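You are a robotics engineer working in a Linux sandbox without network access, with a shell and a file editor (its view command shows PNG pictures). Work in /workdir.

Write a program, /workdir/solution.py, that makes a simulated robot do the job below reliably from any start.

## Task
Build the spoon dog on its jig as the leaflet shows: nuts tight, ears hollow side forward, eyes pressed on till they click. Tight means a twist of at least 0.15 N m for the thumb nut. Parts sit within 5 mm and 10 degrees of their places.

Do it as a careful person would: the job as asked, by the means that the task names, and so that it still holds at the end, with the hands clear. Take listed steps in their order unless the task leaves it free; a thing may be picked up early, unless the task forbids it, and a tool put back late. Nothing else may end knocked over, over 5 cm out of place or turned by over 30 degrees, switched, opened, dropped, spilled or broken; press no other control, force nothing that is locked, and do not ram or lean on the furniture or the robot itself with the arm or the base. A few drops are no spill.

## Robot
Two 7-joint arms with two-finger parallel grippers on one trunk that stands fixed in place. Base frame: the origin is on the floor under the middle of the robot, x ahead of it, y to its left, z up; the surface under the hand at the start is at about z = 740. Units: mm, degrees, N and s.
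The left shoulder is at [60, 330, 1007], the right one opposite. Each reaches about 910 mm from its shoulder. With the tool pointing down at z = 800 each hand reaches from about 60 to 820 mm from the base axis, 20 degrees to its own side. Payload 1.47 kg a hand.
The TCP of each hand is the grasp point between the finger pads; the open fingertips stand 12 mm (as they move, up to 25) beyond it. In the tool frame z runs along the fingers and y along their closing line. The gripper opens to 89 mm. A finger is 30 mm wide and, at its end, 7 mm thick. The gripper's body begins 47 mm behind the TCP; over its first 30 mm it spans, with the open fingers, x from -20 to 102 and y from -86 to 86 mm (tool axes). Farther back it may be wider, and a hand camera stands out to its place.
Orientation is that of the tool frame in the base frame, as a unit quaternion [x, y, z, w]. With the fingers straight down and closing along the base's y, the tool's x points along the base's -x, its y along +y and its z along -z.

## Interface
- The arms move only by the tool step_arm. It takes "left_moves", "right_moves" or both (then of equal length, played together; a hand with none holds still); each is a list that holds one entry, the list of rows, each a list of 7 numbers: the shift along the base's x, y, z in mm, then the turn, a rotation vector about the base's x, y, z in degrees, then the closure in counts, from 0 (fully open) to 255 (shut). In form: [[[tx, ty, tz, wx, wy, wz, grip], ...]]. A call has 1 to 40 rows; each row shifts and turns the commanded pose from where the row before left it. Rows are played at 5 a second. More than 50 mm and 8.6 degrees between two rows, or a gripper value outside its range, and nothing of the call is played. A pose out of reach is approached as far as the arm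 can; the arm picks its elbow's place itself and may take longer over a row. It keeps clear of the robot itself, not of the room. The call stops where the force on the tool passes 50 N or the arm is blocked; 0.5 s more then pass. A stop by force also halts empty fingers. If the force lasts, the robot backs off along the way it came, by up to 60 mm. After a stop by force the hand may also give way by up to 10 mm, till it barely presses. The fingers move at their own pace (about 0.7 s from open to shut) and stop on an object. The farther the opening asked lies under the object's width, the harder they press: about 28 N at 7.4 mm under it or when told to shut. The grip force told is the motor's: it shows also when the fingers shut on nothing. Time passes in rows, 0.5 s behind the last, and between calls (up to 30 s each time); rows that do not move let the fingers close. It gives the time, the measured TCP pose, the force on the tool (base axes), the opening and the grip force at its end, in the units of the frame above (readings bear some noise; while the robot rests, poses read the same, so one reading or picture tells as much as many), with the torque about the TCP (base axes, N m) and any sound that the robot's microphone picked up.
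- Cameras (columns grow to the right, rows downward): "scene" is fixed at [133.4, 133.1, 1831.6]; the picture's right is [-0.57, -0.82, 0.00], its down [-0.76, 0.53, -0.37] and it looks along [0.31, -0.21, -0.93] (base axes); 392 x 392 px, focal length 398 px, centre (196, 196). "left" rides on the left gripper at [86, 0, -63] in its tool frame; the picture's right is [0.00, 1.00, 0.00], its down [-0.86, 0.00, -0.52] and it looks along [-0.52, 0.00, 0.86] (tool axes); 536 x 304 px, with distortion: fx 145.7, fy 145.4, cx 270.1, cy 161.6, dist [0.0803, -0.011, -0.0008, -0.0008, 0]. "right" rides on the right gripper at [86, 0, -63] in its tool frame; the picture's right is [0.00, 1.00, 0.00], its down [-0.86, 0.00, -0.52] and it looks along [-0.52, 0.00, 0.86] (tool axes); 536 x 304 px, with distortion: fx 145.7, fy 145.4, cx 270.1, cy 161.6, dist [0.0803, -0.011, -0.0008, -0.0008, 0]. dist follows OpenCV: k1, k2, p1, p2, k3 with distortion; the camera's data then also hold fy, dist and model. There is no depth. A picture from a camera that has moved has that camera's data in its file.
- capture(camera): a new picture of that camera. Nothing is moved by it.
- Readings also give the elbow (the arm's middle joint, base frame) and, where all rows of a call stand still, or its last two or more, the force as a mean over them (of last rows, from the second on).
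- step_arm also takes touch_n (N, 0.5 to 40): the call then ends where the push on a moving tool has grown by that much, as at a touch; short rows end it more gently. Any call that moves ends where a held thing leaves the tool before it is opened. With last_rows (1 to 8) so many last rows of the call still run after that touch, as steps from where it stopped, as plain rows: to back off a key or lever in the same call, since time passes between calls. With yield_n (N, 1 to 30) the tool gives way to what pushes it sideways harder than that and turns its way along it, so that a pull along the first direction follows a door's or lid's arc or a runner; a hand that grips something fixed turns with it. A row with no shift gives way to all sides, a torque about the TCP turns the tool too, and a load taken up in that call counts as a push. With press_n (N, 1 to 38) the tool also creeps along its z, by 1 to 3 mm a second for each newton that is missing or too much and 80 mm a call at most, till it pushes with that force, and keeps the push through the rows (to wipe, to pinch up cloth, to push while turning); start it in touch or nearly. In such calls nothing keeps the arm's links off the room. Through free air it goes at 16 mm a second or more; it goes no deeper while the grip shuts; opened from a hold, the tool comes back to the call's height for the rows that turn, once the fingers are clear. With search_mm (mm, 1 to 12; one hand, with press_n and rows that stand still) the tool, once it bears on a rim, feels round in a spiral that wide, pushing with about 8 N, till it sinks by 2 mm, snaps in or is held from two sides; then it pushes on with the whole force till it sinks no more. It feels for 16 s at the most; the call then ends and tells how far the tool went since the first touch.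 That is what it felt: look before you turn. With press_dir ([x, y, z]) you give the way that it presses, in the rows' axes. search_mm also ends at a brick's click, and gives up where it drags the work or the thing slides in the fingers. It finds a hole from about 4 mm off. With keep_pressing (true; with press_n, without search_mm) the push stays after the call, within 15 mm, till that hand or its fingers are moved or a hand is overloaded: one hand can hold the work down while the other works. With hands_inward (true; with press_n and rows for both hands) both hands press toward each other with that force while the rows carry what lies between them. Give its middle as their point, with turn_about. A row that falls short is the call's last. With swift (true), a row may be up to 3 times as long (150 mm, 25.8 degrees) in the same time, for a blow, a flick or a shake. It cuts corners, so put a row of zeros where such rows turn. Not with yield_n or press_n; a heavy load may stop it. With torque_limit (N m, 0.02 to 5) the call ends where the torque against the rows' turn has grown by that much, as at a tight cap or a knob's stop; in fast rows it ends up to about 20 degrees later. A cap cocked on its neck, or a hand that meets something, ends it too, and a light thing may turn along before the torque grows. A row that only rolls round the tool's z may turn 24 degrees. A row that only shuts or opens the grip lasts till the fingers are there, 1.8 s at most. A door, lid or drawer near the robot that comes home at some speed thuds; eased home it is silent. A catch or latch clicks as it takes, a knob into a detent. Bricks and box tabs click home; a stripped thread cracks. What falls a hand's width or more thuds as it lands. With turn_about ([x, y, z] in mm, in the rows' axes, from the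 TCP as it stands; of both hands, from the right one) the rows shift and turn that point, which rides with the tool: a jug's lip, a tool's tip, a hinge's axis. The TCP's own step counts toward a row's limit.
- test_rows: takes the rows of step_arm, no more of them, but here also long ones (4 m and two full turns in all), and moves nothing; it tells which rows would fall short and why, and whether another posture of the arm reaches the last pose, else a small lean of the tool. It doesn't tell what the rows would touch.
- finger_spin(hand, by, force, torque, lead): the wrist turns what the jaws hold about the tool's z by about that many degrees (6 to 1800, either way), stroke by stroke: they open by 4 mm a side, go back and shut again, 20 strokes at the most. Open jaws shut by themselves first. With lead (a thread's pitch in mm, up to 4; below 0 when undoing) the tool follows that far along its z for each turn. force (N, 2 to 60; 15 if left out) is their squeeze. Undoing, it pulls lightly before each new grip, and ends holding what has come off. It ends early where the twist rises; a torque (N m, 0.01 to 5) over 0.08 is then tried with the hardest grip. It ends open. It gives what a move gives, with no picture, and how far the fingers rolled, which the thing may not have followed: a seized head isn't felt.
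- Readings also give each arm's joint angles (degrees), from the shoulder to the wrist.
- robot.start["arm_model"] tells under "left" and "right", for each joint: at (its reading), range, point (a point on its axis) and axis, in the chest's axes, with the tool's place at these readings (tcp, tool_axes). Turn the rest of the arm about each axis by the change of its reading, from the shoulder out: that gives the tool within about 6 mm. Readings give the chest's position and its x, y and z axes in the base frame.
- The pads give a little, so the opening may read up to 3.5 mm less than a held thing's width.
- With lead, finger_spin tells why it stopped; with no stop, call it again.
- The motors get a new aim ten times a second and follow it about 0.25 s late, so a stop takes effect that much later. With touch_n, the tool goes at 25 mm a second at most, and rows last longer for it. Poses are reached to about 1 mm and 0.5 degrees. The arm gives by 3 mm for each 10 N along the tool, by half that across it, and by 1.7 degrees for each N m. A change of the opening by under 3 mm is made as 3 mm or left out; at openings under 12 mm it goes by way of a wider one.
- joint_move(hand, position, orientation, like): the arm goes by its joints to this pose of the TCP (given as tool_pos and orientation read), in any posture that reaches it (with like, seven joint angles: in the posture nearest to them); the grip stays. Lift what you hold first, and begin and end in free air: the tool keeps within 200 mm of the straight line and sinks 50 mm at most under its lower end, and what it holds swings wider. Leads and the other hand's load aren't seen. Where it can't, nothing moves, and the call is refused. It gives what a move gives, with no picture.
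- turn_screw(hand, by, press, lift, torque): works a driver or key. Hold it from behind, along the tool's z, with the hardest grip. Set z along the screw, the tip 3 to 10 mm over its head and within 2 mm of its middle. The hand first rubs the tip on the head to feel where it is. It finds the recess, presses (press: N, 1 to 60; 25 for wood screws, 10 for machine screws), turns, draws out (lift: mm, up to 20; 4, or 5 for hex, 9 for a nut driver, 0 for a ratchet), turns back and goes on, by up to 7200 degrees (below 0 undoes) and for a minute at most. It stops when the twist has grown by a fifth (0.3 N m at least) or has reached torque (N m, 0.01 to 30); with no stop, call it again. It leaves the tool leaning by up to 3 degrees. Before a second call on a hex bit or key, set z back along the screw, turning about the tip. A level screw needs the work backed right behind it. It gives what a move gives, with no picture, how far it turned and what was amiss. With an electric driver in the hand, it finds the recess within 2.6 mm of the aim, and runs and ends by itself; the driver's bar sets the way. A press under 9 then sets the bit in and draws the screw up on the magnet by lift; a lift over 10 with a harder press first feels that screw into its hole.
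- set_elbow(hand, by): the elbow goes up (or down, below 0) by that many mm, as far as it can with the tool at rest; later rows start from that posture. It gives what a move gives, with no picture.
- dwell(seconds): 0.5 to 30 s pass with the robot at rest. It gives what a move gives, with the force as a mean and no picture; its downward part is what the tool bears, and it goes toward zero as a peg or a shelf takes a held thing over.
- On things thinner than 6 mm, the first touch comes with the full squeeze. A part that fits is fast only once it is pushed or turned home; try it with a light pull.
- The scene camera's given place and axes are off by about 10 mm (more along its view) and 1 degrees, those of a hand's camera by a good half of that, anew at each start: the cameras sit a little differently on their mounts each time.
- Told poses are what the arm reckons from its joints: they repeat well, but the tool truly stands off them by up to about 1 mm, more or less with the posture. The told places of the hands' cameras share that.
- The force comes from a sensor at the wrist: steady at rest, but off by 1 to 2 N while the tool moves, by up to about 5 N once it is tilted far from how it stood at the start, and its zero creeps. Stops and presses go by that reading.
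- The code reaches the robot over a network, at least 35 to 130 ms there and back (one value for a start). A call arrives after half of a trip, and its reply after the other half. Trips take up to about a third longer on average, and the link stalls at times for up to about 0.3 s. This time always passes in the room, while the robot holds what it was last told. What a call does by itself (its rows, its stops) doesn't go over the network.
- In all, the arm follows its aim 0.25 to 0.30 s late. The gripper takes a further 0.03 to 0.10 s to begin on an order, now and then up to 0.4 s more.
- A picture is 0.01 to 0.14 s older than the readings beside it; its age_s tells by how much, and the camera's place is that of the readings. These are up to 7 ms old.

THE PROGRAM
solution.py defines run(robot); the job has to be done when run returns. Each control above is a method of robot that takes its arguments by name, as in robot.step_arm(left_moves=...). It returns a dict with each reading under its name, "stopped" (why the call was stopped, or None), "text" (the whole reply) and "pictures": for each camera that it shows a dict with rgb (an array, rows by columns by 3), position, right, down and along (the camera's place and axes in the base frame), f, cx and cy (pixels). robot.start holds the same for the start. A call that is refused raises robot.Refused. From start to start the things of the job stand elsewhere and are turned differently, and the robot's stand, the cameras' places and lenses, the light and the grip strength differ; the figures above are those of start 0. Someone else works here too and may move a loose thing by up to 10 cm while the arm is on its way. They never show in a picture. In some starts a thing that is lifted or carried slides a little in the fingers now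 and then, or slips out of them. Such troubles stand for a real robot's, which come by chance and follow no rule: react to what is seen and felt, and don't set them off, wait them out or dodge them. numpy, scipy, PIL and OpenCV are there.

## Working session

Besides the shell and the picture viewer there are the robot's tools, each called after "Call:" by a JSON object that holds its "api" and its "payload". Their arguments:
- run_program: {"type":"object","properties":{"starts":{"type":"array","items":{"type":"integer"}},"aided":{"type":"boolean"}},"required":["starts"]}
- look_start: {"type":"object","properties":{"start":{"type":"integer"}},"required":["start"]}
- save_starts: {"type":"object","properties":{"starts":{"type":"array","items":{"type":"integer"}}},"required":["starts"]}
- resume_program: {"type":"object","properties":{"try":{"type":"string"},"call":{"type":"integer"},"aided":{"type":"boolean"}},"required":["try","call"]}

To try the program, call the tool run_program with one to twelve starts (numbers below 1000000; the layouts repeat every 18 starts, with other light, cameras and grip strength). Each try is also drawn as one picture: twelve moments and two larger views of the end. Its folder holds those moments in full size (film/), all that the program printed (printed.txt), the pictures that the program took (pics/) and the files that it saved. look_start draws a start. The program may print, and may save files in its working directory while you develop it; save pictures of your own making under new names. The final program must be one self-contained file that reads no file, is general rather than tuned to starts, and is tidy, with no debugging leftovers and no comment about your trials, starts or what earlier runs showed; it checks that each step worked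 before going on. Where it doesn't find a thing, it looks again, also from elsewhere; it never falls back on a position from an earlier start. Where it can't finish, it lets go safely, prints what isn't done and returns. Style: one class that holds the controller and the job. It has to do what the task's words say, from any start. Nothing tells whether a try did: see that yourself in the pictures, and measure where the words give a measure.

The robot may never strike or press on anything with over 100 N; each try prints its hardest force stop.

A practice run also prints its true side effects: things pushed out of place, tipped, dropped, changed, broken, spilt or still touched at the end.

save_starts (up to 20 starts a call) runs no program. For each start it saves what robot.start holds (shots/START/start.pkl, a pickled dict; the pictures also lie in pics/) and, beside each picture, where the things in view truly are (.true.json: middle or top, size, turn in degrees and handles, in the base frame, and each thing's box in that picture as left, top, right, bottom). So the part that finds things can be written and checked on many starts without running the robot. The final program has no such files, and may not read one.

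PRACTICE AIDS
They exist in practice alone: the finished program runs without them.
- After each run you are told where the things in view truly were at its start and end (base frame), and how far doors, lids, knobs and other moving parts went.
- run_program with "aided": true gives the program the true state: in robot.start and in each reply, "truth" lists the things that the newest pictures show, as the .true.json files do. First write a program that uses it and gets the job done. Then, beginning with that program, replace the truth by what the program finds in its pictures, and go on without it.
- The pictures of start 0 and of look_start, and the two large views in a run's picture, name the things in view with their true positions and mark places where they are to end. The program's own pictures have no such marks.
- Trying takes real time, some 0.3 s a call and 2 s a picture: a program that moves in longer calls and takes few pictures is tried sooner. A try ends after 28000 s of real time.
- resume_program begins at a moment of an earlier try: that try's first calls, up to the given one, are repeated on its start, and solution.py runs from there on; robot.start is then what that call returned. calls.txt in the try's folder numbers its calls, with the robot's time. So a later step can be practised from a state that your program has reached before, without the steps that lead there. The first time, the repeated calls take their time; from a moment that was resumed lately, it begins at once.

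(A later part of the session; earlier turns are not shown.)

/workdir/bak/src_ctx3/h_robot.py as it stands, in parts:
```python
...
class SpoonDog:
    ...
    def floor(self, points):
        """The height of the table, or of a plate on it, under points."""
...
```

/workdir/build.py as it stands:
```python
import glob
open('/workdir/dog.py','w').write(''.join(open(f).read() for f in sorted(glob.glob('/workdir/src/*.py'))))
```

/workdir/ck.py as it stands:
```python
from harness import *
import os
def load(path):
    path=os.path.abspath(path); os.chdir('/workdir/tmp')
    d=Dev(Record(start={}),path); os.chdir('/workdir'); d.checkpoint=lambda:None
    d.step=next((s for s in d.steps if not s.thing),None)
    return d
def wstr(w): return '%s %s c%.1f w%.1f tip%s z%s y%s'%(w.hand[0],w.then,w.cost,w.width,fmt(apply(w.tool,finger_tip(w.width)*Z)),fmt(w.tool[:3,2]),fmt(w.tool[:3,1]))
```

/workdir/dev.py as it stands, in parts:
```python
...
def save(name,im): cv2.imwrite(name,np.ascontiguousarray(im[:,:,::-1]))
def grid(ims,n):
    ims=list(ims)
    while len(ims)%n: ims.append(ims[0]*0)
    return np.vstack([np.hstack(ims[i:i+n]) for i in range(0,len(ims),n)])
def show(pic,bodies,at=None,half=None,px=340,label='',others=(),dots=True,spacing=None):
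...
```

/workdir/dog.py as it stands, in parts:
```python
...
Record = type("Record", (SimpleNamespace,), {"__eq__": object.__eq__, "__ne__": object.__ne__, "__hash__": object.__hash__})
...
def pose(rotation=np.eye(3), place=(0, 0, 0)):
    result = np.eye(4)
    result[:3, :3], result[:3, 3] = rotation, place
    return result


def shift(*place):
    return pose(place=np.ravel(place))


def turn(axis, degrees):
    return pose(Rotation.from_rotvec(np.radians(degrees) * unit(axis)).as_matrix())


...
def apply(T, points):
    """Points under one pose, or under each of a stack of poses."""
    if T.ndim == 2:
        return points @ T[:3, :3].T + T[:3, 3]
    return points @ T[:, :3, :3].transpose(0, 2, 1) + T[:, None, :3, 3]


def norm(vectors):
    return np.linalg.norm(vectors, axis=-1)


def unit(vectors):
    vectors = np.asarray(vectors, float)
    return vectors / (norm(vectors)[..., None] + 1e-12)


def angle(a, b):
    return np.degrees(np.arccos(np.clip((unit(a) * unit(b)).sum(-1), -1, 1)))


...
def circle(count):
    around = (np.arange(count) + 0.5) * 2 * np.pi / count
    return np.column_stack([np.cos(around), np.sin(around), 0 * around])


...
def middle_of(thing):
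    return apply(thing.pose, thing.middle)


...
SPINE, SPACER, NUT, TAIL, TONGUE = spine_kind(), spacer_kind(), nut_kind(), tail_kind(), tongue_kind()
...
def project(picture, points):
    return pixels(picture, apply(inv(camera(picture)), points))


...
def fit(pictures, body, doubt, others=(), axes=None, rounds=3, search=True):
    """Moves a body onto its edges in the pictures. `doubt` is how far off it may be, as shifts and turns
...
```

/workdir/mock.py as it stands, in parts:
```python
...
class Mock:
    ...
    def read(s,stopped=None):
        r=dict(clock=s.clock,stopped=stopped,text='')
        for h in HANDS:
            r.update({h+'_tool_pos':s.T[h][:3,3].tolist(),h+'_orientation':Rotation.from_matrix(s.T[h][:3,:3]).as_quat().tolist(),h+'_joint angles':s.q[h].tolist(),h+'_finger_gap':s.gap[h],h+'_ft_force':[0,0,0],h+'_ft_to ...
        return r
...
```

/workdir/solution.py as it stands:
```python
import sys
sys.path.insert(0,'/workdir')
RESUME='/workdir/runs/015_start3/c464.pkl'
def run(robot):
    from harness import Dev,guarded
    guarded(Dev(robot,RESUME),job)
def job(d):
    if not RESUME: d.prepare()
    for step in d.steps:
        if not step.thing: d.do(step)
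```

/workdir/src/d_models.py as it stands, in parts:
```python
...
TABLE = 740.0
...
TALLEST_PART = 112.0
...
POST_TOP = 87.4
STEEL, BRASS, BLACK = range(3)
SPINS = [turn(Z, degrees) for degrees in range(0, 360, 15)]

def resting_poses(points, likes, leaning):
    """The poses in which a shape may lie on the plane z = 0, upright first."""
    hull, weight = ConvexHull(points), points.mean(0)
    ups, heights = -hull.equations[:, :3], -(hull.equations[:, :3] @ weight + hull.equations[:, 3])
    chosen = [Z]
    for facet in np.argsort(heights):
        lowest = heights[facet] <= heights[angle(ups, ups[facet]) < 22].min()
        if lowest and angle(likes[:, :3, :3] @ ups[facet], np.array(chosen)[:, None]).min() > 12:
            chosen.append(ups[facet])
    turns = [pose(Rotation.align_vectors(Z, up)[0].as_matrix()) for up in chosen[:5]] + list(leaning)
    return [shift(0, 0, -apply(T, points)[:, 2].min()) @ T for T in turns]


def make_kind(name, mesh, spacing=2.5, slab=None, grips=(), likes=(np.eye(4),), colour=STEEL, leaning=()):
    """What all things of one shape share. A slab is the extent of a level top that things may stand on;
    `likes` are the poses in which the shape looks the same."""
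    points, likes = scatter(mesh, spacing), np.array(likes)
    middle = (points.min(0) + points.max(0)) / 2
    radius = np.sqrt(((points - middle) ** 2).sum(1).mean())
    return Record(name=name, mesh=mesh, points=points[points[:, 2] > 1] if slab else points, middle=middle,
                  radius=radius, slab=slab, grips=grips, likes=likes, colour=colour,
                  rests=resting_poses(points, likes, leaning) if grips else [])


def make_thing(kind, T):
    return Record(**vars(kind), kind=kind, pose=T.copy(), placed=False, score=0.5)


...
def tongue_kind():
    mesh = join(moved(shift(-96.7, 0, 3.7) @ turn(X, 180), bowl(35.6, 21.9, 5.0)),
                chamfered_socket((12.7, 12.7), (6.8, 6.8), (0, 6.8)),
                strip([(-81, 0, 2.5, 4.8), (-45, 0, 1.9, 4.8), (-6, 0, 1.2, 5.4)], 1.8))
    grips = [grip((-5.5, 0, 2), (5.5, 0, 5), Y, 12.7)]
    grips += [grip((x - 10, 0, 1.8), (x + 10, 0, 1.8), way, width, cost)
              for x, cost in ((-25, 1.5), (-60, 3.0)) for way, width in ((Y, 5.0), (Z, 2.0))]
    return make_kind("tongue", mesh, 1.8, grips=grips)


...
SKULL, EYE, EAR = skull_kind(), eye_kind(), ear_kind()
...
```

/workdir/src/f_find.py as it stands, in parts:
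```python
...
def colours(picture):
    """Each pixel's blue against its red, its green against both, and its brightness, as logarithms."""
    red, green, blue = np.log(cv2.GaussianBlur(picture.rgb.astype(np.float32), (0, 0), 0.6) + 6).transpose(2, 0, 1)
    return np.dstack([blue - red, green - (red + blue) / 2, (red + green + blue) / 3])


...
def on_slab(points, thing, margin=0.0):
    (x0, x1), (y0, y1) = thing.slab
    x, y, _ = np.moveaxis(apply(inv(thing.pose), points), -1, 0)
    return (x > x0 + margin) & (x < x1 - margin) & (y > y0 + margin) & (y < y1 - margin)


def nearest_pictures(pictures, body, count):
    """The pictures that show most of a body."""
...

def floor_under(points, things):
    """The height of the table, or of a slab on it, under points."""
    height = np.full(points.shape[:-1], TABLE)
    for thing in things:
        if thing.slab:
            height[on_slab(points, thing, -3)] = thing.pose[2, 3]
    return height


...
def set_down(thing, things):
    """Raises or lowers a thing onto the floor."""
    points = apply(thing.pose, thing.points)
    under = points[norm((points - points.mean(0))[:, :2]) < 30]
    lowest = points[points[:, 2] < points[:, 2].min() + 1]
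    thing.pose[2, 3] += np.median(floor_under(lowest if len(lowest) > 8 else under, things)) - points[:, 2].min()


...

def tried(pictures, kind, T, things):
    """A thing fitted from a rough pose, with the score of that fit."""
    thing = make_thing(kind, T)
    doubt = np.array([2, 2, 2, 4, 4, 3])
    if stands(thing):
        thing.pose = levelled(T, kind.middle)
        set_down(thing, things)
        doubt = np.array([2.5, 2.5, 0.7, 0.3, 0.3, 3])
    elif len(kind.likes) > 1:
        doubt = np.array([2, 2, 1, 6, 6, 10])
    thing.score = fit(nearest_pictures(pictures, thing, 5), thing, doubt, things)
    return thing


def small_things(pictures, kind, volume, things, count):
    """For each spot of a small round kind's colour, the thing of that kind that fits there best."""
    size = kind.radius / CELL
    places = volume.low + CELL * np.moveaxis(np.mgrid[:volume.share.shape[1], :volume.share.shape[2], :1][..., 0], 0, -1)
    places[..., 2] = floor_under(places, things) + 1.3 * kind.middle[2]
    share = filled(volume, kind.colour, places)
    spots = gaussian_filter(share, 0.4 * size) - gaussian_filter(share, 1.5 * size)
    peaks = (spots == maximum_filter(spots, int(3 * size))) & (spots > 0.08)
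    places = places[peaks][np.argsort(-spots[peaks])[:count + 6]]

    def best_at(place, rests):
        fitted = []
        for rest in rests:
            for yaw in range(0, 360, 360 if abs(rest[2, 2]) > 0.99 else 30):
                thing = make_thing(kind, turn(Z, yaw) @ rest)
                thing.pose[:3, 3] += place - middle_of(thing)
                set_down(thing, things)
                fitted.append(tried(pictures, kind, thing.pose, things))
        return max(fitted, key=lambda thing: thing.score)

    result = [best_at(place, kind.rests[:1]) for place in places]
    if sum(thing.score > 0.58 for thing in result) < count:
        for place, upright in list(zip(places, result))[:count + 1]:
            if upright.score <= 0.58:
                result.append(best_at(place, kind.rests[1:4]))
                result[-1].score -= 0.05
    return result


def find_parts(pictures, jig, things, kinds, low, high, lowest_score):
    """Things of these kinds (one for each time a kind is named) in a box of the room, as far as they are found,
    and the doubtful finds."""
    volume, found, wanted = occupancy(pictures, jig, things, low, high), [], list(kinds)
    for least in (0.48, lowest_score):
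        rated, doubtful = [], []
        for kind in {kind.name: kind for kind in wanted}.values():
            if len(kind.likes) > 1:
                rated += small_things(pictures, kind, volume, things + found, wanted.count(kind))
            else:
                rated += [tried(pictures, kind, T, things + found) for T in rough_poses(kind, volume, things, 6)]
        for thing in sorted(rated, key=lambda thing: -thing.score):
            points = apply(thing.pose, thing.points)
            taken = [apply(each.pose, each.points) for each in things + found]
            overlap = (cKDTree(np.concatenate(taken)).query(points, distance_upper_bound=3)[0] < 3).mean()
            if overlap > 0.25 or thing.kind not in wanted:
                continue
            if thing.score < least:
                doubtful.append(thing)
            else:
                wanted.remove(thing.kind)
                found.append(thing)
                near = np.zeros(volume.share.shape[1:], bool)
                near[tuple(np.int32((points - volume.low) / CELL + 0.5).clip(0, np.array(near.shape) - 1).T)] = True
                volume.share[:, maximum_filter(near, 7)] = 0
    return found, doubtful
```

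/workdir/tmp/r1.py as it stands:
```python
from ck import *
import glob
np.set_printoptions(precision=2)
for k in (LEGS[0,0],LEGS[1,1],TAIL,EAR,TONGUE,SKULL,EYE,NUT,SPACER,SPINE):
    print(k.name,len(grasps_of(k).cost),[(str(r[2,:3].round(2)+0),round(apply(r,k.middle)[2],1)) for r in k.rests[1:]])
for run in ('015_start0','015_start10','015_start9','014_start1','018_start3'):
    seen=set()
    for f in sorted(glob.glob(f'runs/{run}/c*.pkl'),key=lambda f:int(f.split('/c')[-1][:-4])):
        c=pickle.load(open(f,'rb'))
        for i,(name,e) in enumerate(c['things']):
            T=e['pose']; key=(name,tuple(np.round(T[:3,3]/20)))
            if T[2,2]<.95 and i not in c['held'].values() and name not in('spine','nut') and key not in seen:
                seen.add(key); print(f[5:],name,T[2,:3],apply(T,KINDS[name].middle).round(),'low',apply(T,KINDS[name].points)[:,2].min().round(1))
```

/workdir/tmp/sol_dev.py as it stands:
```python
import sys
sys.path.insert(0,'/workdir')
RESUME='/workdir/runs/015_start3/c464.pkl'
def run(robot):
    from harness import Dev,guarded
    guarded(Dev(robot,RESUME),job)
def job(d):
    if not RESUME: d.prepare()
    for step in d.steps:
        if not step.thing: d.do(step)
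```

```bash
cd /workdir; cp tmp/sol_dev.py solution.py; grep -h "DROP\|GONE\|TROUBLE\|LOST\|Error" runs/020_start*/log.txt | sed 's/ t[0-9]* c[0-9]*//; s/\.00//g' | cut -c1-170
```

```text
[106 p36] DROP tail [408 -12.0 911] (396 -93 744) 70 (717 771) ((0.74 [397 -93.1 746] [-0.9 0.0 0.4]))
[138 p46] DROP ear [370 -28.0 912] (346 -42 753) 74 (740 767) ((0.67 [347 -41.5 754] [-0.9 0.2 0.3]))
[173 p56] DROP tongue [420 352 843] (473 358 750) 180 (745 755) ()
[209 p66] DROP skull [346 373 902] (347 346 761) 0 (750 771) ((0.57 [346 346 761] [-0.0 -0.0 1.0]))
[240 p76] DROP eye [368 54.0 847] (377 -67 756) 0 (750 763) ()
[269 p86] DROP spacer [369 -150 869] (372 -146 753) 0 (750 756) ((0.63 [373 -146 754] [-0.0 0.0 1.0]))
[298 p96] DROP nut [294 30.0 868] (549 -45 752) 90 (736 767) ((0.46 [550 -45.4 752] [0.2 1.0 0.0]))
[326 p106] DROP right front leg [519 100 878] (319 113 756) 104 (714 798) ((0.57 [319 114 756] [-0.0 -1.0 -0.2]))
[354 p116] DROP left hind leg [618 -103 876] (527 -163 761) 80 (721 801) ((0.53 [528 -163 761] [-0.0 -1.0 0.2]))
[385 p126] DROP ear [407 16.0 860] (418 -19 750) 103 (740 760) ()
[408 p133] GONE eye [417 27.5 844]
[437 p143] DROP right hind leg [437 -88.0 894] (463 -142 756) 104 (714 798) ()
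[103 p36] DROP tail [555 -71.0 925] (571 -125 744) 70 (717 771) ((0.78 [571 -126 745] [-0.9 0.1 0.3]))
[138 p46] DROP ear [553 -26.0 902] (536 -54 743) 81 (735 751) ((0.81 [537 -55.0 744] [-1.0 -0.0 0.1]))
[165 p55] DROP tongue [590 278 851] (592 275 754) 176 (745 762) ((0.65 [592 275 754] [0.0 0.0 -1.0]))
[192 p65] DROP skull [503 308 908] (515 266 761) 0 (750 771) ((0.62 [516 266 761] [0.0 -0.0 1.0]))
[222 p75] DROP eye [487 4.0 811] (487 3 746) 0 (740 753) ((0.81 [488 2.4 747] [0.0 -0.0 1.0]))
[257 p85] DROP spacer [527 -203 887] (548 -210 743) 180 (740 746) ((0.68 [549 -211 744] [-0.0 0.0 1.0]))
[292 p95] DROP nut [619 -82.0 814] (600 -65 749) 0 (740 758) ((0.64 [600 -65.9 750] [0.0 0.0 1.0]))
[327 p105] DROP right front leg [704 -189 902] (745 -306 761) 79 (721 801) ((0.61 [746 -307 762] [-0.0 1.0 0.2]))
[362 p115] DROP left hind leg [720 -119 899] (822 -202 756) 103 (714 798) ((0.61 [823 -203 757] [-0.0 1.0 -0.2]))
[397 p125] DROP ear [527 -114 887] (551 -160 743) 81 (735 751) ((0.83 [551 -160 750] [1.0 0.0 0.2]))
[432 p135] DROP left front leg [617 -209 922] (562 -101 755) 105 (703 808) ((0.57 [562 -102 756] [0.3 0.9 -0.3]))
[110 p45] DROP tail [438 -23.0 896] (437 -80 744) 70 (717 771) ((0.57 [432 -80.3 745] [0.2 -1.0 -0.1]))
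[144 p55] DROP ear [431 38.0 882] (440 17 743) 82 (733 754) ((0.79 [441 18.5 749] [1.0 0.2 0.2]))
[173 p65] DROP tongue [448 440 879] (457 431 754) 2 (747 760) ((0.44 [457 422 751] [-0.1 -1.0 -0.0]))
[200 p75] DROP skull [395 422 898] (395 356 756) 12 (737 776) ((0.59 [395 356 757] [-0.2 0.0 1.0]))
[228 p85] DROP eye [395 -59.0 854] (365 -55 756) 90 (748 764) ((0.76 [364 -55.0 757] [0.5 -0.9 0.0]))
[257 p95] DROP spacer [416 -125 847] (417 -123 753) 0 (750 756) ((0.75 [417 -123 754] [0.0 -0.0 1.0]))
[286 p105] DROP nut [641 -67.0 849] (691 -16 749) 180 (740 758) ((0.43 [691 -15.4 750] [-0.0 0.0 -1.0]))
[317 p115] DROP right front leg [571 -11.0 882] (496 -87 767) 75 (714 820) ((0.59 [496 -86.2 767] [-0.3 0.9 0.3]))
[347 p125] DROP left hind leg [683 -31.0 891] (679 -154 756) 103 (714 798) ((0.48 [680 -153 756] [-0.0 1.0 -0.2]))
[381 p135] DROP ear [455 58.0 892] (474 27 744) 90 (740 747) ((0.79 [445 10.5 744] [-1.0 0.0 0.2]))
[413 p145] DROP right hind leg [467 -52.0 897] (419 -82 769) 71 (713 825) ((0.60 [419 -81.9 769] [-0.3 0.9 0.3]))
[440 p155] DROP left front leg [496 -108 861] (570 -137 761) 80 (721 801) ((0.54 [569 -138 762] [-0.0 -1.0 0.2]))
```

```bash
cd /workdir
grep -h "passed its limit" -B2 runs/020_start3/log.txt | cut -c1-200
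cat > tmp/dd.py <<'EOF'
from ck import *
import dev
def cases():
    for s in (16,3,7):
        for i,D in enumerate(pickle.load(open(f'/workdir/runs/020_start{s}/drops.pkl','rb'))): yield s,i,D
def get(s,D):
    d=load(f'/workdir/runs/020_start{s}/c{D["n"]}.pkl'); a,b,c=D['pics']
    P=[pickle.load(open(f'/workdir/runs/020_start{s}/p/{i}.pkl','rb')) for i in range(a,c)]
    for p in P: p.load=p.load.astype(float)
    return d,P[:b-a],P[b-a:]
def judge(t,tr):
    if t is None: return 'NONE'
    e=norm(middle_of(t)-tr['centre']); tilt=angle(t.pose[:3,2],Z); dt=abs(tilt-tr['tilt'])
    if t.kind is SPACER: dt=min(dt,abs(180-dt))
    return '%s s%.2f e%.0f t%.0f'%('ok ' if e<3.2 and dt<6 else 'BAD',t.score,e,dt)
if __name__=='__main__':
    ims=[]
    for s,i,D in cases():
        if (s,i) in eval(sys.argv[1]):
            d,far,near=get(s,D); ims+=[dev.show(p,[],np.array(D['truth']['centre']),70,px=200,label=f'{s}/{i} {D["kind"]}') for p in (nearest_pictures(far,Record(pose=shift(D['truth']['centre']),middle=np.zeros(3),radius=20,points=np.zeros((1,3))),1)+near)[:3]]
    dev.save('tmp/v.png',dev.grid(ims,6))
EOF
./py tmp/dd.py "[(16,2),(16,4),(16,9),(16,10),(7,0),(7,2),(7,9),(7,6)]"; sed -n 111,217p src/f_find.py
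```

```text
[149 t279 c36 p49] closed 6.10 for 5.00 (-0.60 0.00 0.40)
[152 t285 c36 p49] heard thud
[153 t286 c36 p49] stopped step_arm stopped in row 2 (left hand): the force on the tool passed its limit at 50 N (the readings are from after the stop); the commanded pose is now the measured one
[153 t286 c36 p49] survey the left hand didn't get where it was sent: stopped in row 2 (left hand): the force on the tool passed its limit at 50 N (the readings are from after the stop); the commanded


def nearest_pictures(pictures, body, count):
    """The pictures that show most of a body."""
    points = apply(body.pose, body.points[::len(body.points) // 30 + 1])
    worth = []
    for picture in pictures:
        spots = project(picture, points)
        seen = in_frame(picture, spots) * sample(in_sight(picture), spots[None], cv2.INTER_NEAREST)[0]
        worth.append((seen / norm(points - camera(picture)[:3, 3])).mean())
    return [pictures[number] for number in np.argsort(worth)[::-1][:count] if worth[number] > 0]


def find_board(pictures, kind, jig, known):
    """The wooden board of that kind on the table, beside the known ones, or None."""
    maps = []
    for picture in pictures:
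        colour = colours(picture)
        maps.append(np.float32(colour[..., 0] < -0.35) - (colour[..., 0] > 0.2))
    ground = ground_at(TABLE + 10)
    free = np.all([on_table(ground, jig, -30)] + [~on_slab(ground, board, -5) for board in known], 0)
    match, T = best_slab(np.where(free, blend(pictures, maps, ground), np.float32(-1)), kind.slab, range(-120, -59, 2))
    if match < 0.7:
        return None
    board = make_thing(kind, shift(0, 0, TABLE + 10) @ T)
    board.score = fit(nearest_pictures(pictures, board, 5), board, np.array([3, 3, 0.03, 0.01, 0.01, 1.5]))
    return board if board.score > 0.2 else None


def drawn(picture, shapes):
    """The pixels on and close to convex shapes that are given by their corners in the picture."""
    mask = np.zeros(picture.rgb.shape[:2], np.uint8)
    for corners in shapes:
        if corners.min() > -999:
            cv2.fillConvexPoly(mask, np.int32(corners + 0.5), 1)
    return cv2.dilate(mask, cv2.getStructuringElement(cv2.MORPH_ELLIPSE, (5, 5)))


def covered(picture, things):
    """The pixels that these things take up, all but the level tops of slabs."""
    shapes = []
    for thing in things:
        faces = apply(thing.pose, thing.mesh.faces)
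        if thing.slab:
            faces = faces[(thing.mesh.faces[..., 2].max(1) > 1) | ~on_slab(faces, thing, -1).all(1)]
        if thing.kind is not LEAFLET:
            shapes += list(project(picture, faces))
        elif ((spots := project(picture, apply(thing.pose, thing.points))) > -999).any():
            shapes.append(cv2.convexHull(np.float32(spots[spots[:, 0] > -999])))
    return drawn(picture, shapes)


def surfaces(picture, jig, things):
    """For each pixel, 1 where the bare table should show, 2 and more for the slabs' tops, else 0."""
    height, width = picture.rgb.shape[:2]
    ways = rays(picture, np.mgrid[:width, :height].T).reshape(height, width, 3)
    eye = camera(picture)[:3, 3]
    ways = ways / np.maximum(-ways[..., 2:], 0.02)
    on_ground = eye + ways * (eye[2] - TABLE)
    label = on_table(on_ground, jig, 3).astype(np.uint8)
    for number, slab in enumerate(thing for thing in things if thing.slab):
        on_top = eye + ways * (eye[2] - slab.pose[2, 3])
        label[on_slab(on_ground, slab, -1) | on_slab(on_top, slab, -1)] = 0
        label[on_slab(on_top, slab, 1)] = 2 + number
    patch = np.ones((3, 3), np.uint8)
    return label * (cv2.dilate(label, patch) == cv2.erode(label, patch)) * in_sight(picture) * (1 - covered(picture, things))


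def clues(picture, jig, things):
    """For each pixel, how much it looks like steel, brass or black that the known things don't account for,
    and whether that can be told at all."""
    label, colour = surfaces(picture, jig, things), colours(picture)
    usual = colour.copy()
    for number in np.unique(label[label > 0]):
        part = label == number
        plain = np.float32(part & (norm((colour - np.median(colour[part], 0)) * [1, 2, 0.4]) < 0.2))
        sums = cv2.blur(np.dstack([colour * plain[..., None], plain]), (31, 31))[part]
        usual[part] = (sums[:, :3] + 0.02 * np.median(colour[part], 0)) / (sums[:, 3:] + 0.02)
    blue, green, light = np.moveaxis(colour - usual, -1, 0)
    brass = np.minimum(-colour[..., 0] - 0.55, -blue - 0.12) / 0.25
    steel = (np.maximum(np.hypot(blue, 1.5 * green), 0.9 * light) - 0.12) / 0.25
    steel[drawn(picture, project(picture, apply(jig.pose, jig.mesh.edges[jig.mesh.painted]))) > 0] = 0.3
    black = np.minimum((-light - 0.15) / 0.35, (colour[..., 0] + 0.6) / 0.25)
    maps = np.dstack([steel.clip(0, 1) * (1 - 0.7 * brass.clip(0, 1)), brass, black, label])
    return (maps.clip(0, 1) * (label > 0)[..., None]).astype(np.float32)


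def occupancy(pictures, jig, things, low, high):
    """For each cell of a box in the room, how much the pictures agree that a new thing of each colour is there."""
    axes = [np.arange(a, b, CELL, dtype=np.float32) for a, b in zip(low, high)]
    cells = np.stack(np.meshgrid(*axes, indexing="ij"), -1)
    total = np.zeros((*cells.shape[:3], 4), np.float32)
    for picture in pictures:
        maps, view = clues(picture, jig, things), np.float32(inv(camera(picture)))
        near = np.nonzero(norm(cells[:, :, 0] - np.float32(camera(picture)[:3, 3])) < 420)
        for part in np.array_split(np.transpose(near), len(near[0]) // 8000 + 1) if len(near[0]) else ():
            points = apply(view, cells[tuple(part.T)])
            spots = pixels(picture, points)
            weight = in_frame(picture, spots) * 250 ** 2 / np.maximum(np.einsum("ijk,ijk->ij", points, points), 150 ** 2)
            total[tuple(part.T)] += sample(maps, spots) * weight[..., None]
    return Record(low=np.array(low, float), share=np.moveaxis(total[..., :3] / (total[..., 3:] + 0.35), -1, 0).copy())


def filled(volume, colour, points):
    """The share of agreeing pictures at points in the room."""
    cells = np.moveaxis((points - volume.low) / CELL, -1, 0)
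    return map_coordinates(volume.share[colour], cells, order=1)
```

View /workdir/tmp/v.png

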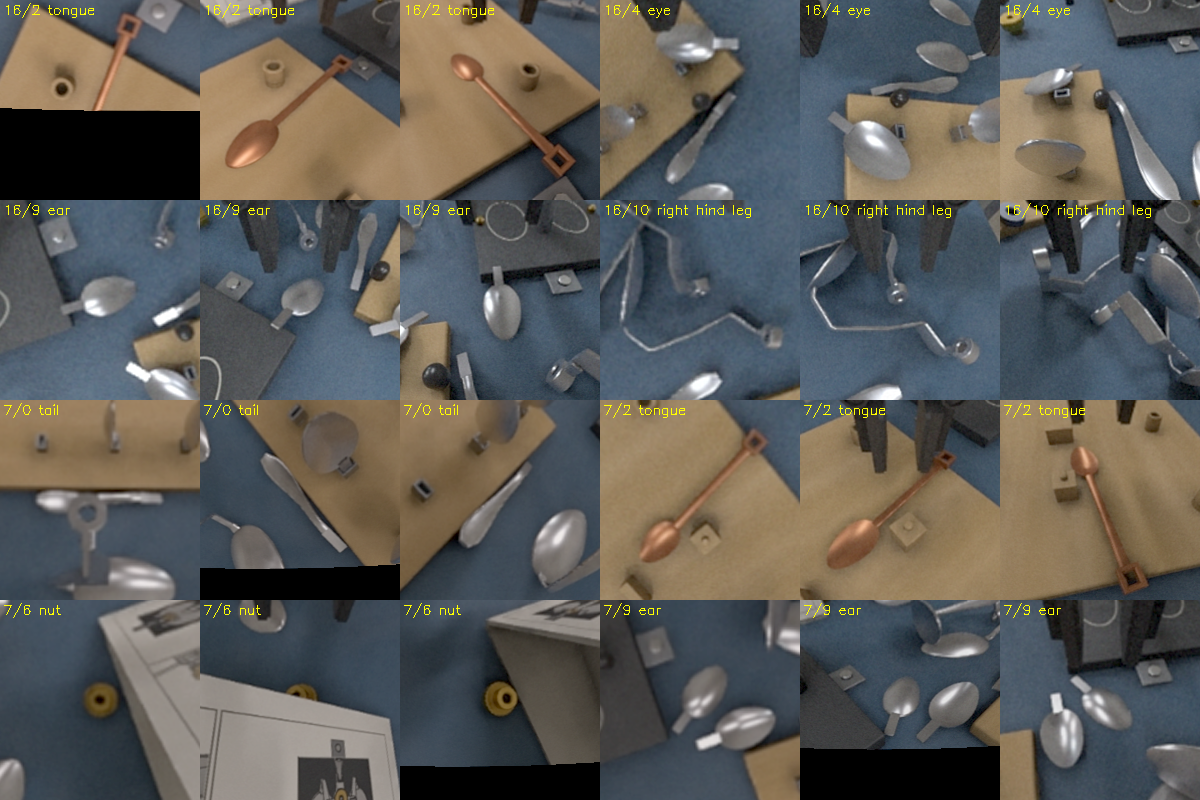

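```bash
cd /workdir && ./cl 020_start3 150 154 left | cut -c1-150 | grep -v '^$'; ./cl 020_start3 152 153 right | cut -c1-250| grep -v '^$'; sed -n 35,40p src/f_find.py; cat > tmp/r3.py <<'EOF'
from dd import *
np.set_printoptions(precision=2)
for s,i,D in cases():
    if D['kind']=='tongue' or (s,i) in((3,6),(3,1)):
        d,far,near=get(s,D); p=near[0]; c=colours(p); m=np.zeros(c.shape[:2],np.uint8); cv2.circle(m,tuple(np.int32(project(p,np.array([D['truth']['centre']],float))[0])),55,1,-1)
        v=c[m>0].astype(np.float32); _,l,k=cv2.kmeans(v*np.float32([1,2,.4]),5,None,(3,30,.001),3,cv2.KMEANS_PP_CENTERS)
        print(s,D['kind'],*['%s:%d'%(str(x/[1,2,.4]),100*(l==j).mean()) for j,x in enumerate(k)])
EOF
./py tmp/r3.py
```

```text
150 step_arm {} " tool_pos: [572.0, 348.4, 829.7] ft_force: [-0.3, 0.1, -0.1] finger_gap: 6.1
151 step_arm {} " tool_pos: [589.7, 256.7, 868.6] ft_force: [-0.6, 0.3, -0.1] finger_gap: 6.1
152 step_arm {} " tool_pos: [600.8, 217.9, 868.6] ft_force: [-8.6, 24.9, 4.2] finger_gap: 17.3 heard: thud"
153 step_arm {} " tool_pos: [597.2, 212.9, 867.3] ft_force: [-1.2, 1.8, 0.3] finger_gap: 18.1 stops so far: 1, the hardest at 50 N stopped in row 2 (l
154 step_arm {} " tool_pos: [661.5, 227.8, 877.3] ft_force: [-0.4, -0.1, 0.2] finger_gap: 18.1 stops so far: 1, the hardest at 50 N"
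152 step_arm {} " tool_pos: [352.1, -465.5, 1087.9] ft_force: [-0.1, -0.1, 0.3] finger_gap: 14.8 heard: thud"
153 step_arm {} " tool_pos: [352.4, -466.0, 1087.5] ft_force: [0.1, 0.3, 0.0] finger_gap: 14.8 stops so far: 1, the hardest at 50 N stopped in row 2 (left hand): the force on the tool passed its limit at 50 N (the readings are from after the stop); t
def colours(picture):
    """Each pixel's blue against its red, its green against both, and its brightness, as logarithms."""
    red, green, blue = np.log(cv2.GaussianBlur(picture.rgb.astype(np.float32), (0, 0), 0.6) + 6).transpose(2, 0, 1)
    return np.dstack([blue - red, green - (red + blue) / 2, (red + green + blue) / 3])


16 tongue [-0.69  0.06  4.58]:29 [0.37 0.   3.67]:11 [-1.09 -0.03  3.93]:12 [-0.21 -0.05  3.83]:3 [-0.78  0.08  4.45]:43
3 ear [0.03 0.   3.85]:12 [0.41 0.03 4.14]:65 [-1.37  0.37  3.86]:4 [-0.68  0.12  4.3 ]:3 [-0.08 -0.    4.76]:14
3 tongue [-1.1  -0.01  4.07]:12 [-0.17 -0.01  3.79]:8 [-0.79  0.1   4.58]:68 [0.37 0.03 3.71]:7 [-0.05 -0.02  2.97]:3
3 nut [0.32 0.02 3.31]:10 [-1.3   0.35  4.13]:8 [-0.02 -0.    4.16]:41 [0.4  0.03 3.89]:36 [-0.81  0.2   3.89]:2
7 tongue [-0.63  0.05  3.73]:4 [-0.91 -0.01  4.27]:7 [-0.22  0.    3.38]:7 [-1.13 -0.02  3.69]:5 [-0.67  0.1   4.35]:73
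```

```bash
cd /workdir && python3 - <<'EOF'
p='src/d_models.py'; s=open(p).read()
a=s.index('def resting_poses('); b=s.index('def make_kind(')
s=s[:a]+'''def resting_poses(points, likes, leaning):
    """The poses in which a shape may come to lie on the plane z = 0: upright, then the likeliest first."""
    hull, weight = ConvexHull(points), points.mean(0)
    ups = np.vstack([unit(np.random.default_rng(0).normal(size=(3000, 3))), -hull.equations[:, :3]])
    heights = (ups @ (weight - points[hull.vertices]).T).max(1)
    lower = np.array([near[heights[near].argmin()] for near in cKDTree(ups).query_ball_point(ups, 0.13)])
    for _ in range(7):
        lower = lower[lower]
    ends, shares = np.unique(lower[:3000], return_counts=True)
    chosen = [Z]
    for up in ups[ends[np.argsort(-shares)][:(shares > 60).sum()]]:
        if angle(likes[:, :3, :3] @ up, np.array(chosen)[:, None]).min() > 13:
            chosen.append(up)
    turns = [pose(Rotation.align_vectors(Z, up)[0].as_matrix()) for up in chosen[:6]] + list(leaning)
    return [shift(0, 0, -apply(T, points)[:, 2].min()) @ T for T in turns]


'''+s[b:]
s=s.replace('return make_kind("tongue", mesh, 1.8, grips=grips)','return make_kind("tongue", mesh, 1.8, grips=grips, colour=BRASS)')
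s=s.replace("STEEL, BRASS, BLACK = range(3)","STEEL, BRASS, BLACK = range(3)  # copper counts as brass")
open(p,'w').write(s)
p='src/f_find.py'; s=open(p).read()
s=s.replace('''    maps = np.dstack([steel.clip(0, 1) * (1 - 0.7 * brass.clip(0, 1)), brass, black, label])''','''    copper = np.minimum(-0.2 * colour[..., 0] - colour[..., 1] - 0.07, -0.2 * blue - green - 0.04) / 0.08
    maps = np.dstack([steel.clip(0, 1) * (1 - 0.7 * brass.clip(0, 1)), np.maximum(brass, copper), black, label])''')
s=s.replace('''def floor_under(points, things):''','''def floor_under(points, things, margin=-3.0):''').replace("height[on_slab(points, thing, -3)] = thing.pose[2, 3]","height[on_slab(points, thing, margin)] = thing.pose[2, 3]")
s=s.replace('''def tried(pictures, kind, T, things):''','''def afloat(thing, things):
    """How far a thing would hang in the air or reach into the floor."""
    points = apply(thing.pose, thing.points)
    others = np.concatenate([apply(each.pose, each.points) for each in things if each is not thing])
    above = min((points[:, 2] - floor_under(points, things)).min(), cKDTree(others).query(points[::3], distance_upper_bound=12)[0].min())
    return max(above, (floor_under(points, things, 2.0) - points[:, 2]).max())


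def tried(pictures, kind, T, things):''')
s=s.replace('''    thing.score = fit(nearest_pictures(pictures, thing, 5), thing, doubt, things)
    return thing
''','''    thing.score = fit(nearest_pictures(pictures, thing, 5), thing, doubt, things)
    thing.score -= 0.04 * np.clip(afloat(thing, things) - 2, 0, 6)
    return thing
''')
open(p,'w').write(s)
EOF
python3 build.py; ./py tmp/r1.py | head -10 | sed 's/np.float64//g; s/  */ /g'
cat > tmp/r4.py <<'EOF'
from dd import *
sel=eval(sys.argv[1]) if len(sys.argv)>1 else None
for s,i,D in cases():
    if sel and (s,i) not in sel: continue
    d,far,near=get(s,D); kind=KINDS[D['kind']]; c=np.array(D['truth']['centre'],float); out=[]; t0=time.time()
    for P,half in ((far,200),(far+near,35+1.7*kind.radius)):
        lo=np.array([c[0]-half,c[1]-half,TABLE-2]); hi=np.array([c[0]+half,c[1]+half,TABLE+(35 if kind is EYE else 116)])
        f,db=find_parts(P,d.jig,d.things,[kind],lo,hi,.4); out.append(judge(f[0] if f else None,D['truth']))
    print(s,i,kind.name,'|',out[0],'|',out[1],'| %.0fs'%(time.time()-t0),flush=True)
EOF
./py tmp/r4.py > tmp/r4.txt; grep -c "ok .*ok " tmp/r4.txt; grep -v "ok .*ok " tmp/r4.txt
```

```text
right front leg 5250 [('[-0.02 0.98 0.2 ]', (20.9)), ('[-0.19 -0.96 -0.2 ]', (19.4)), ('[-0.96 -0.27 -0.08]', (35.6)), ('[ 0.08 -0.96 -0.27]', (14.5)), ('[-0.65 -0.76 -0.09]', (28.4))]
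left hind leg 4080 [('[-0.16 -0.97 0.2 ]', (21.9)), ('[-0.49 -0.85 0.2 ]', (25.1)), ('[-0.31 0.93 -0.18]', (19.2)), ('[-0.02 0.97 -0.23]', (16.2)), ('[ 0.8 0.38 -0.47]', (12.0))]
tail 2180 [('[-0.94 0. 0.35]', (4.2)), ('[ 0.94 0. -0.35]', (5.1)), ('[-0.44 -0.87 0.22]', (6.7)), ('[-0.7 -0.65 0.3 ]', (6.6)), ('[ 0.89 0.32 -0.32]', (5.8))]
ear 2794 [('[-1. 0.03 0.07]', (3.0)), ('[1. 0. 0.]', (3.3)), ('[-0.61 0.77 0.18]', (8.3))]
tongue 2815 [('[-0.02 -0.73 0.69]', (7.6)), ('[ 0.03 0. -1. ]', (2.5)), ('[-0.04 0.99 0.1 ]', (9.2)), ('[ 0. 0.46 -0.89]', (6.2)), ('[-0.02 0.81 0.59]', (8.1))]
skull 1252 [('[ 0.39 0.67 -0.63]', (17.0)), ('[ 0.2 0. -0.98]', (8.6)), ('[-0.27 0. -0.96]', (14.0)), ('[ 0.09 -0.99 -0.1 ]', (20.5)), ('[ 0.39 -0.78 -0.49]', (17.8))]
eye 635 [('[ 0.5 -0.87 0.01]', (5.8))]
nut 657 [('[ 0. 0. -1.]', (9.0)), ('[0.11 0.87 0.48]', (10.2)), ('[-0.26 0.97 0. ]', (11.6))]
spacer 615 []
spine 3513 [('[0. 0.96 0.28]', (16.5)), ('[ 0.06 -0.91 0.41]', (19.7)), ('[-0.1 -0.86 -0.51]', (16.1)), ('[-0.1 0.86 -0.5 ]', (16.0)), ('[-0.09 -0.99 -0.13]', (14.8)), ('[ 0. -1. -0.09]', (21.8)), ('[ 0. -0.82 0.57]', (24.9)), ('[ 0. -0.5 0.87]', (34.9)), ('[0. 0.5 0.87]', (34.9)), ('[0. 0.82 0.57]', (24.9)), ('[ 0. 1. -0.09]', (21.8))]
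21
16 4 eye | ok  s0.50 e1 t0 | NONE | 5s
16 6 nut | NONE | ok  s0.46 e1 t0 | 6s
16 9 ear | BAD s0.48 e4 t1 | ok  s0.67 e2 t2 | 3s
16 10 right hind leg | ok  s0.67 e1 t1 | NONE | 5s
3 1 ear | BAD s0.84 e5 t2 | BAD s0.82 e6 t2 | 3s
3 2 tongue | BAD s0.56 e5 t97 | ok  s0.65 e1 t1 | 5s
3 9 ear | BAD s0.84 e6 t1 | BAD s0.82 e7 t1 | 3s
7 0 tail | ok  s0.81 e1 t1 | BAD s0.66 e5 t5 | 4s
7 1 ear | BAD s0.81 e6 t0 | BAD s0.79 e6 t1 | 3s
7 2 tongue | BAD s0.43 e2 t29 | BAD s0.55 e1 t176 | 6s
7 4 eye | BAD s0.77 e2 t90 | ok  s0.76 e1 t1 | 2s
7 6 nut | BAD s0.61 e2 t180 | ok  s0.47 e1 t0 | 4s
7 7 right front leg | BAD s0.63 e4 t0 | ok  s0.59 e1 t0 | 5s
```

```bash
cd /workdir && python3 - <<'EOF'
p='src/d_models.py'; s=open(p).read()
a=s.index('    hull, weight = ConvexHull'); b=s.index('    turns = [pose(Rotation.align_vectors(Z, up)')
s=s[:a]+'''    hull = ConvexHull(points)
    corners, ups = points[hull.simplices] - points.mean(0), -hull.equations[:, :3]
    heights, facets = -(ups * corners[:, 0]).sum(1), np.arange(len(ups))
    shares = -(np.linalg.pinv(corners.transpose(0, 2, 1)) @ ups[..., None])[..., 0]
    onto = np.where(shares.min(1) > -1e-6, facets, hull.neighbors[facets, shares.argmin(1)])
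    for _ in range(10):
        onto = onto[onto]
    chance = np.abs(np.linalg.det(corners)) / norm(corners.mean(1)) ** 3
    chosen = [Z]
    for facet in sorted(set(onto), key=lambda facet: heights[facet]):
        like = likes[:, :3, :3] @ ups[facet]
        if angle(like[:, None], np.array(chosen)).min() > 13 \\
                and chance[angle(like[:, None], ups[onto]).min(0) < 13].sum() > 0.02 * chance.sum():
            chosen.append(ups[facet])
'''+s[b:]
s=s.replace("upright, then the likeliest first.","upright, then the lowest first.")
open(p,'w').write(s)
p='src/f_find.py'; s=open(p).read()
a=s.index('def afloat('); b=s.index('def tried(')
s=s[:a]+'''def afloat(thing, things):
    """How far a thing would have to sink before it rests on something, or reaches into the floor."""
    points = apply(thing.pose, thing.points)
    others = np.concatenate([apply(each.pose, each.points) for each in things if each is not thing])
    slopes = np.array(list(itertools.product((-0.16, -0.08, 0, 0.08, 0.16), repeat=2)))
    heights = points[:, 2] - floor_under(points, things) + slopes @ (points - points.mean(0))[:, :2].T
    above = min(heights.min(1).max(), cKDTree(others).query(points[::3], distance_upper_bound=12)[0].min())
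    return max(above, (floor_under(points, things, 2.0) - points[:, 2]).max())


'''+s[b:]
s=s.replace("def small_things(pictures, kind, volume, things, count):","def small_things(pictures, kind, volume, things, count, sure):").replace('''    """For each spot of a small round kind's colour, the thing of that kind that fits there best."""''','''    """For each spot of a small round kind's colour, the thing of that kind that fits there best. It is taken
    to be upright where that gives a score above `sure`."""''')
s=s.replace("if sum(thing.score > 0.58 for thing in result) < count:","if sum(thing.score > sure for thing in result) < count and len(kind.rests) > 1:").replace("if upright.score <= 0.58:","if upright.score <= sure:")
s=s.replace("result[-1].score -= 0.05","result[-1].score -= 0.03")
s=s.replace("def find_parts(pictures, jig, things, kinds, low, high, lowest_score):","def find_parts(pictures, jig, things, kinds, low, high, lowest_score, sure=0.58):").replace("wanted.count(kind))","wanted.count(kind), sure)")
s+='''

def reconsidered(pictures, jig, thing, others):
    """A thing in the pose, of all that it may have about its place, that the pictures bear out best."""
    reach = 25 + 1.7 * thing.radius
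    low, high = (np.append(middle_of(thing)[:2] + side * reach, TABLE + rise) for side, rise in ((-1, -2), (1, TALLEST_PART + 16)))
    found = find_parts(pictures, jig, others, [thing.kind], low, high, 0.27, 1.0)[0]
    return max([tried(pictures, thing.kind, thing.pose, others)] + found, key=lambda thing: thing.score)
'''
open(p,'w').write(s)
EOF
python3 build.py; ./py tmp/r1.py | head -10 | sed 's/np.float64//g; s/  */ /g'
cat > tmp/r4.py <<'EOF'
from dd import *
sel=eval(sys.argv[1]) if len(sys.argv)>1 else None
for s,i,D in cases():
    if sel and (s,i) not in sel: continue
    d,far,near=get(s,D); kind=KINDS[D['kind']]; c=np.array(D['truth']['centre'],float); t0=time.time(); half=200
    lo=np.array([c[0]-half,c[1]-half,TABLE-2]); hi=np.array([c[0]+half,c[1]+half,TABLE+(35 if kind is EYE else 116)])
    f,db=find_parts(far,d.jig,d.things,[kind],lo,hi,.4); f=(f+db+[None])[0]
    g=reconsidered(far+near,d.jig,f or make_thing(kind,shift(c)),d.things)
    print(s,i,kind.name,'|',judge(f,D['truth']),'|',judge(g,D['truth']),'| %.0fs'%(time.time()-t0),flush=True)
EOF
./py tmp/r4.py > tmp/r4.txt; grep -c "ok .*ok " tmp/r4.txt; grep -v "ok .*ok " tmp/r4.txt
```

```text
right front leg 5250 [('[ 0.08 -0.96 -0.27]', (14.5)), ('[-0.02 0.98 0.2 ]', (20.9))]
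left hind leg 4080 [('[-0.02 0.97 -0.23]', (16.2)), ('[-0.16 -0.97 0.2 ]', (21.9))]
tail 2180 [('[-0.94 0. 0.35]', (4.2)), ('[ 0.19 0.98 -0.01]', (5.0)), ('[ 0.19 -0.98 -0.01]', (5.0)), ('[ 0.51 0.84 -0.16]', (5.1)), ('[ 0.51 -0.84 -0.16]', (5.1))]
ear 2794 [('[1. 0. 0.]', (3.3)), ('[-1. 0.03 0.07]', (3.0))]
tongue 2815 [('[ 0.03 0. -1. ]', (2.5)), ('[-0.05 -1. 0. ]', (9.2))]
skull 1252 [('[ 0.2 0. -0.98]', (8.6)), ('[ 0.09 -0.99 -0.1 ]', (20.5)), ('[ 0.18 0.97 -0.18]', (20.1))]
eye 635 [('[ 0.5 -0.87 0.01]', (5.8)), ('[ 0.03 -0.31 -0.95]', (6.4))]
nut 657 [('[ 0. 0. -1.]', (9.0)), ('[0.11 0.87 0.48]', (10.2)), ('[0.5 0.87 0. ]', (11.6))]
spacer 615 [('[-0.71 -0.71 0. ]', (9.1))]
spine 3513 [('[0. 0.96 0.28]', (16.5)), ('[ 0. -0.96 0.28]', (16.5)), ('[ 0. -1. -0.09]', (21.8)), ('[ 0. -0.82 0.57]', (24.9)), ('[ 0. -0.5 0.87]', (34.9)), ('[0. 0.5 0.87]', (34.9)), ('[0. 0.82 0.57]', (24.9)), ('[ 0. 1. -0.09]', (21.8))]
25
16 2 tongue | BAD s0.47 e1 t176 | BAD s0.40 e8 t6 | 6s
16 6 nut | BAD s0.30 e9 t28 | ok  s0.48 e1 t2 | 5s
16 9 ear | BAD s0.48 e4 t1 | ok  s0.68 e2 t2 | 4s
3 2 tongue | BAD s0.58 e1 t167 | ok  s0.65 e1 t1 | 4s
7 0 tail | BAD s0.52 e5 t23 | BAD s0.54 e10 t33 | 4s
7 1 ear | BAD s0.81 e6 t0 | BAD s0.79 e6 t1 | 3s
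7 4 eye | BAD s0.77 e2 t90 | ok  s0.77 e1 t0 | 4s
7 6 nut | BAD s0.61 e2 t180 | ok  s0.45 e1 t0 | 5s
7 7 right front leg | BAD s0.63 e4 t0 | ok  s0.59 e1 t0 | 5s
```

```bash
cd /workdir && python3 - <<'EOF'
p='src/d_models.py'; s=open(p).read()
s=s.replace("for up in chosen[:6]]","for up in chosen[:7]]")
open(p,'w').write(s)
p='src/f_find.py'; s=open(p).read()
a=s.index('    return max([tried(pictures, thing.kind, thing.pose, others)] + found')
s=s[:a]+'''    best = max([tried(pictures, thing.kind, thing.pose, others)] + found, key=lambda thing: thing.score)
    long = np.linalg.eigh(np.cov(thing.points.T))[1][:, 2]
    way, guesses = best.pose[:3, :3] @ long, []
    for rest, flip in itertools.product(thing.rests if len(thing.likes) == 1 else (), (0, 180)):
        lies = rest[:3, :3] @ long
        guess = make_thing(thing.kind, turn(Z, flip + np.degrees(np.arctan2(way[1], way[0]) - np.arctan2(lies[1], lies[0]))) @ rest)
        guess.pose[:3, 3] += middle_of(best) - middle_of(guess)
        set_down(guess, others)
        guesses.append(tried(pictures, thing.kind, tried(pictures, thing.kind, guess.pose, others).pose, others))
    return max([best] + guesses, key=lambda thing: thing.score)
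'''
s=s.replace("cKDTree(others).query(points[::3], distance_upper_bound=12)[0].min())","3 * cKDTree(others).query(points, distance_upper_bound=12)[0].min() - 2)")
open(p,'w').write(s)
EOF
python3 build.py; ./py tmp/r4.py > tmp/r4.txt; grep -c "ok .*ok " tmp/r4.txt; grep -v "ok .*ok " tmp/r4.txt; awk -F'|' '{print $3}' tmp/r4.txt | awk '{printf "%s ",$2}'
```

```text
25
16 2 tongue | BAD s0.47 e1 t176 | BAD s0.54 e1 t178 | 7s
16 6 nut | BAD s0.30 e9 t28 | ok  s0.48 e1 t2 | 7s
16 9 ear | BAD s0.48 e4 t1 | ok  s0.68 e2 t2 | 4s
3 2 tongue | BAD s0.58 e1 t167 | ok  s0.65 e1 t1 | 5s
7 0 tail | BAD s0.52 e5 t23 | ok  s0.78 e1 t1 | 6s
7 1 ear | BAD s0.81 e6 t0 | BAD s0.79 e6 t1 | 4s
7 4 eye | BAD s0.77 e2 t90 | ok  s0.77 e1 t0 | 4s
7 6 nut | BAD s0.61 e2 t180 | ok  s0.45 e1 t0 | 5s
7 7 right front leg | BAD s0.63 e4 t0 | ok  s0.59 e1 t0 | 7s
s0.74 s0.67 s0.54 s0.57 s0.72 s0.63 s0.48 s0.57 s0.55 s0.68 s0.42 s0.77 s0.81 s0.65 s0.62 s0.81 s0.68 s0.64 s0.61 s0.62 s0.82 s0.56 s0.78 s0.79 s0.62 s0.59 s0.77 s0.75 s0.45 s0.59 s0.48 s0.57 s0.61 s0.54 
```

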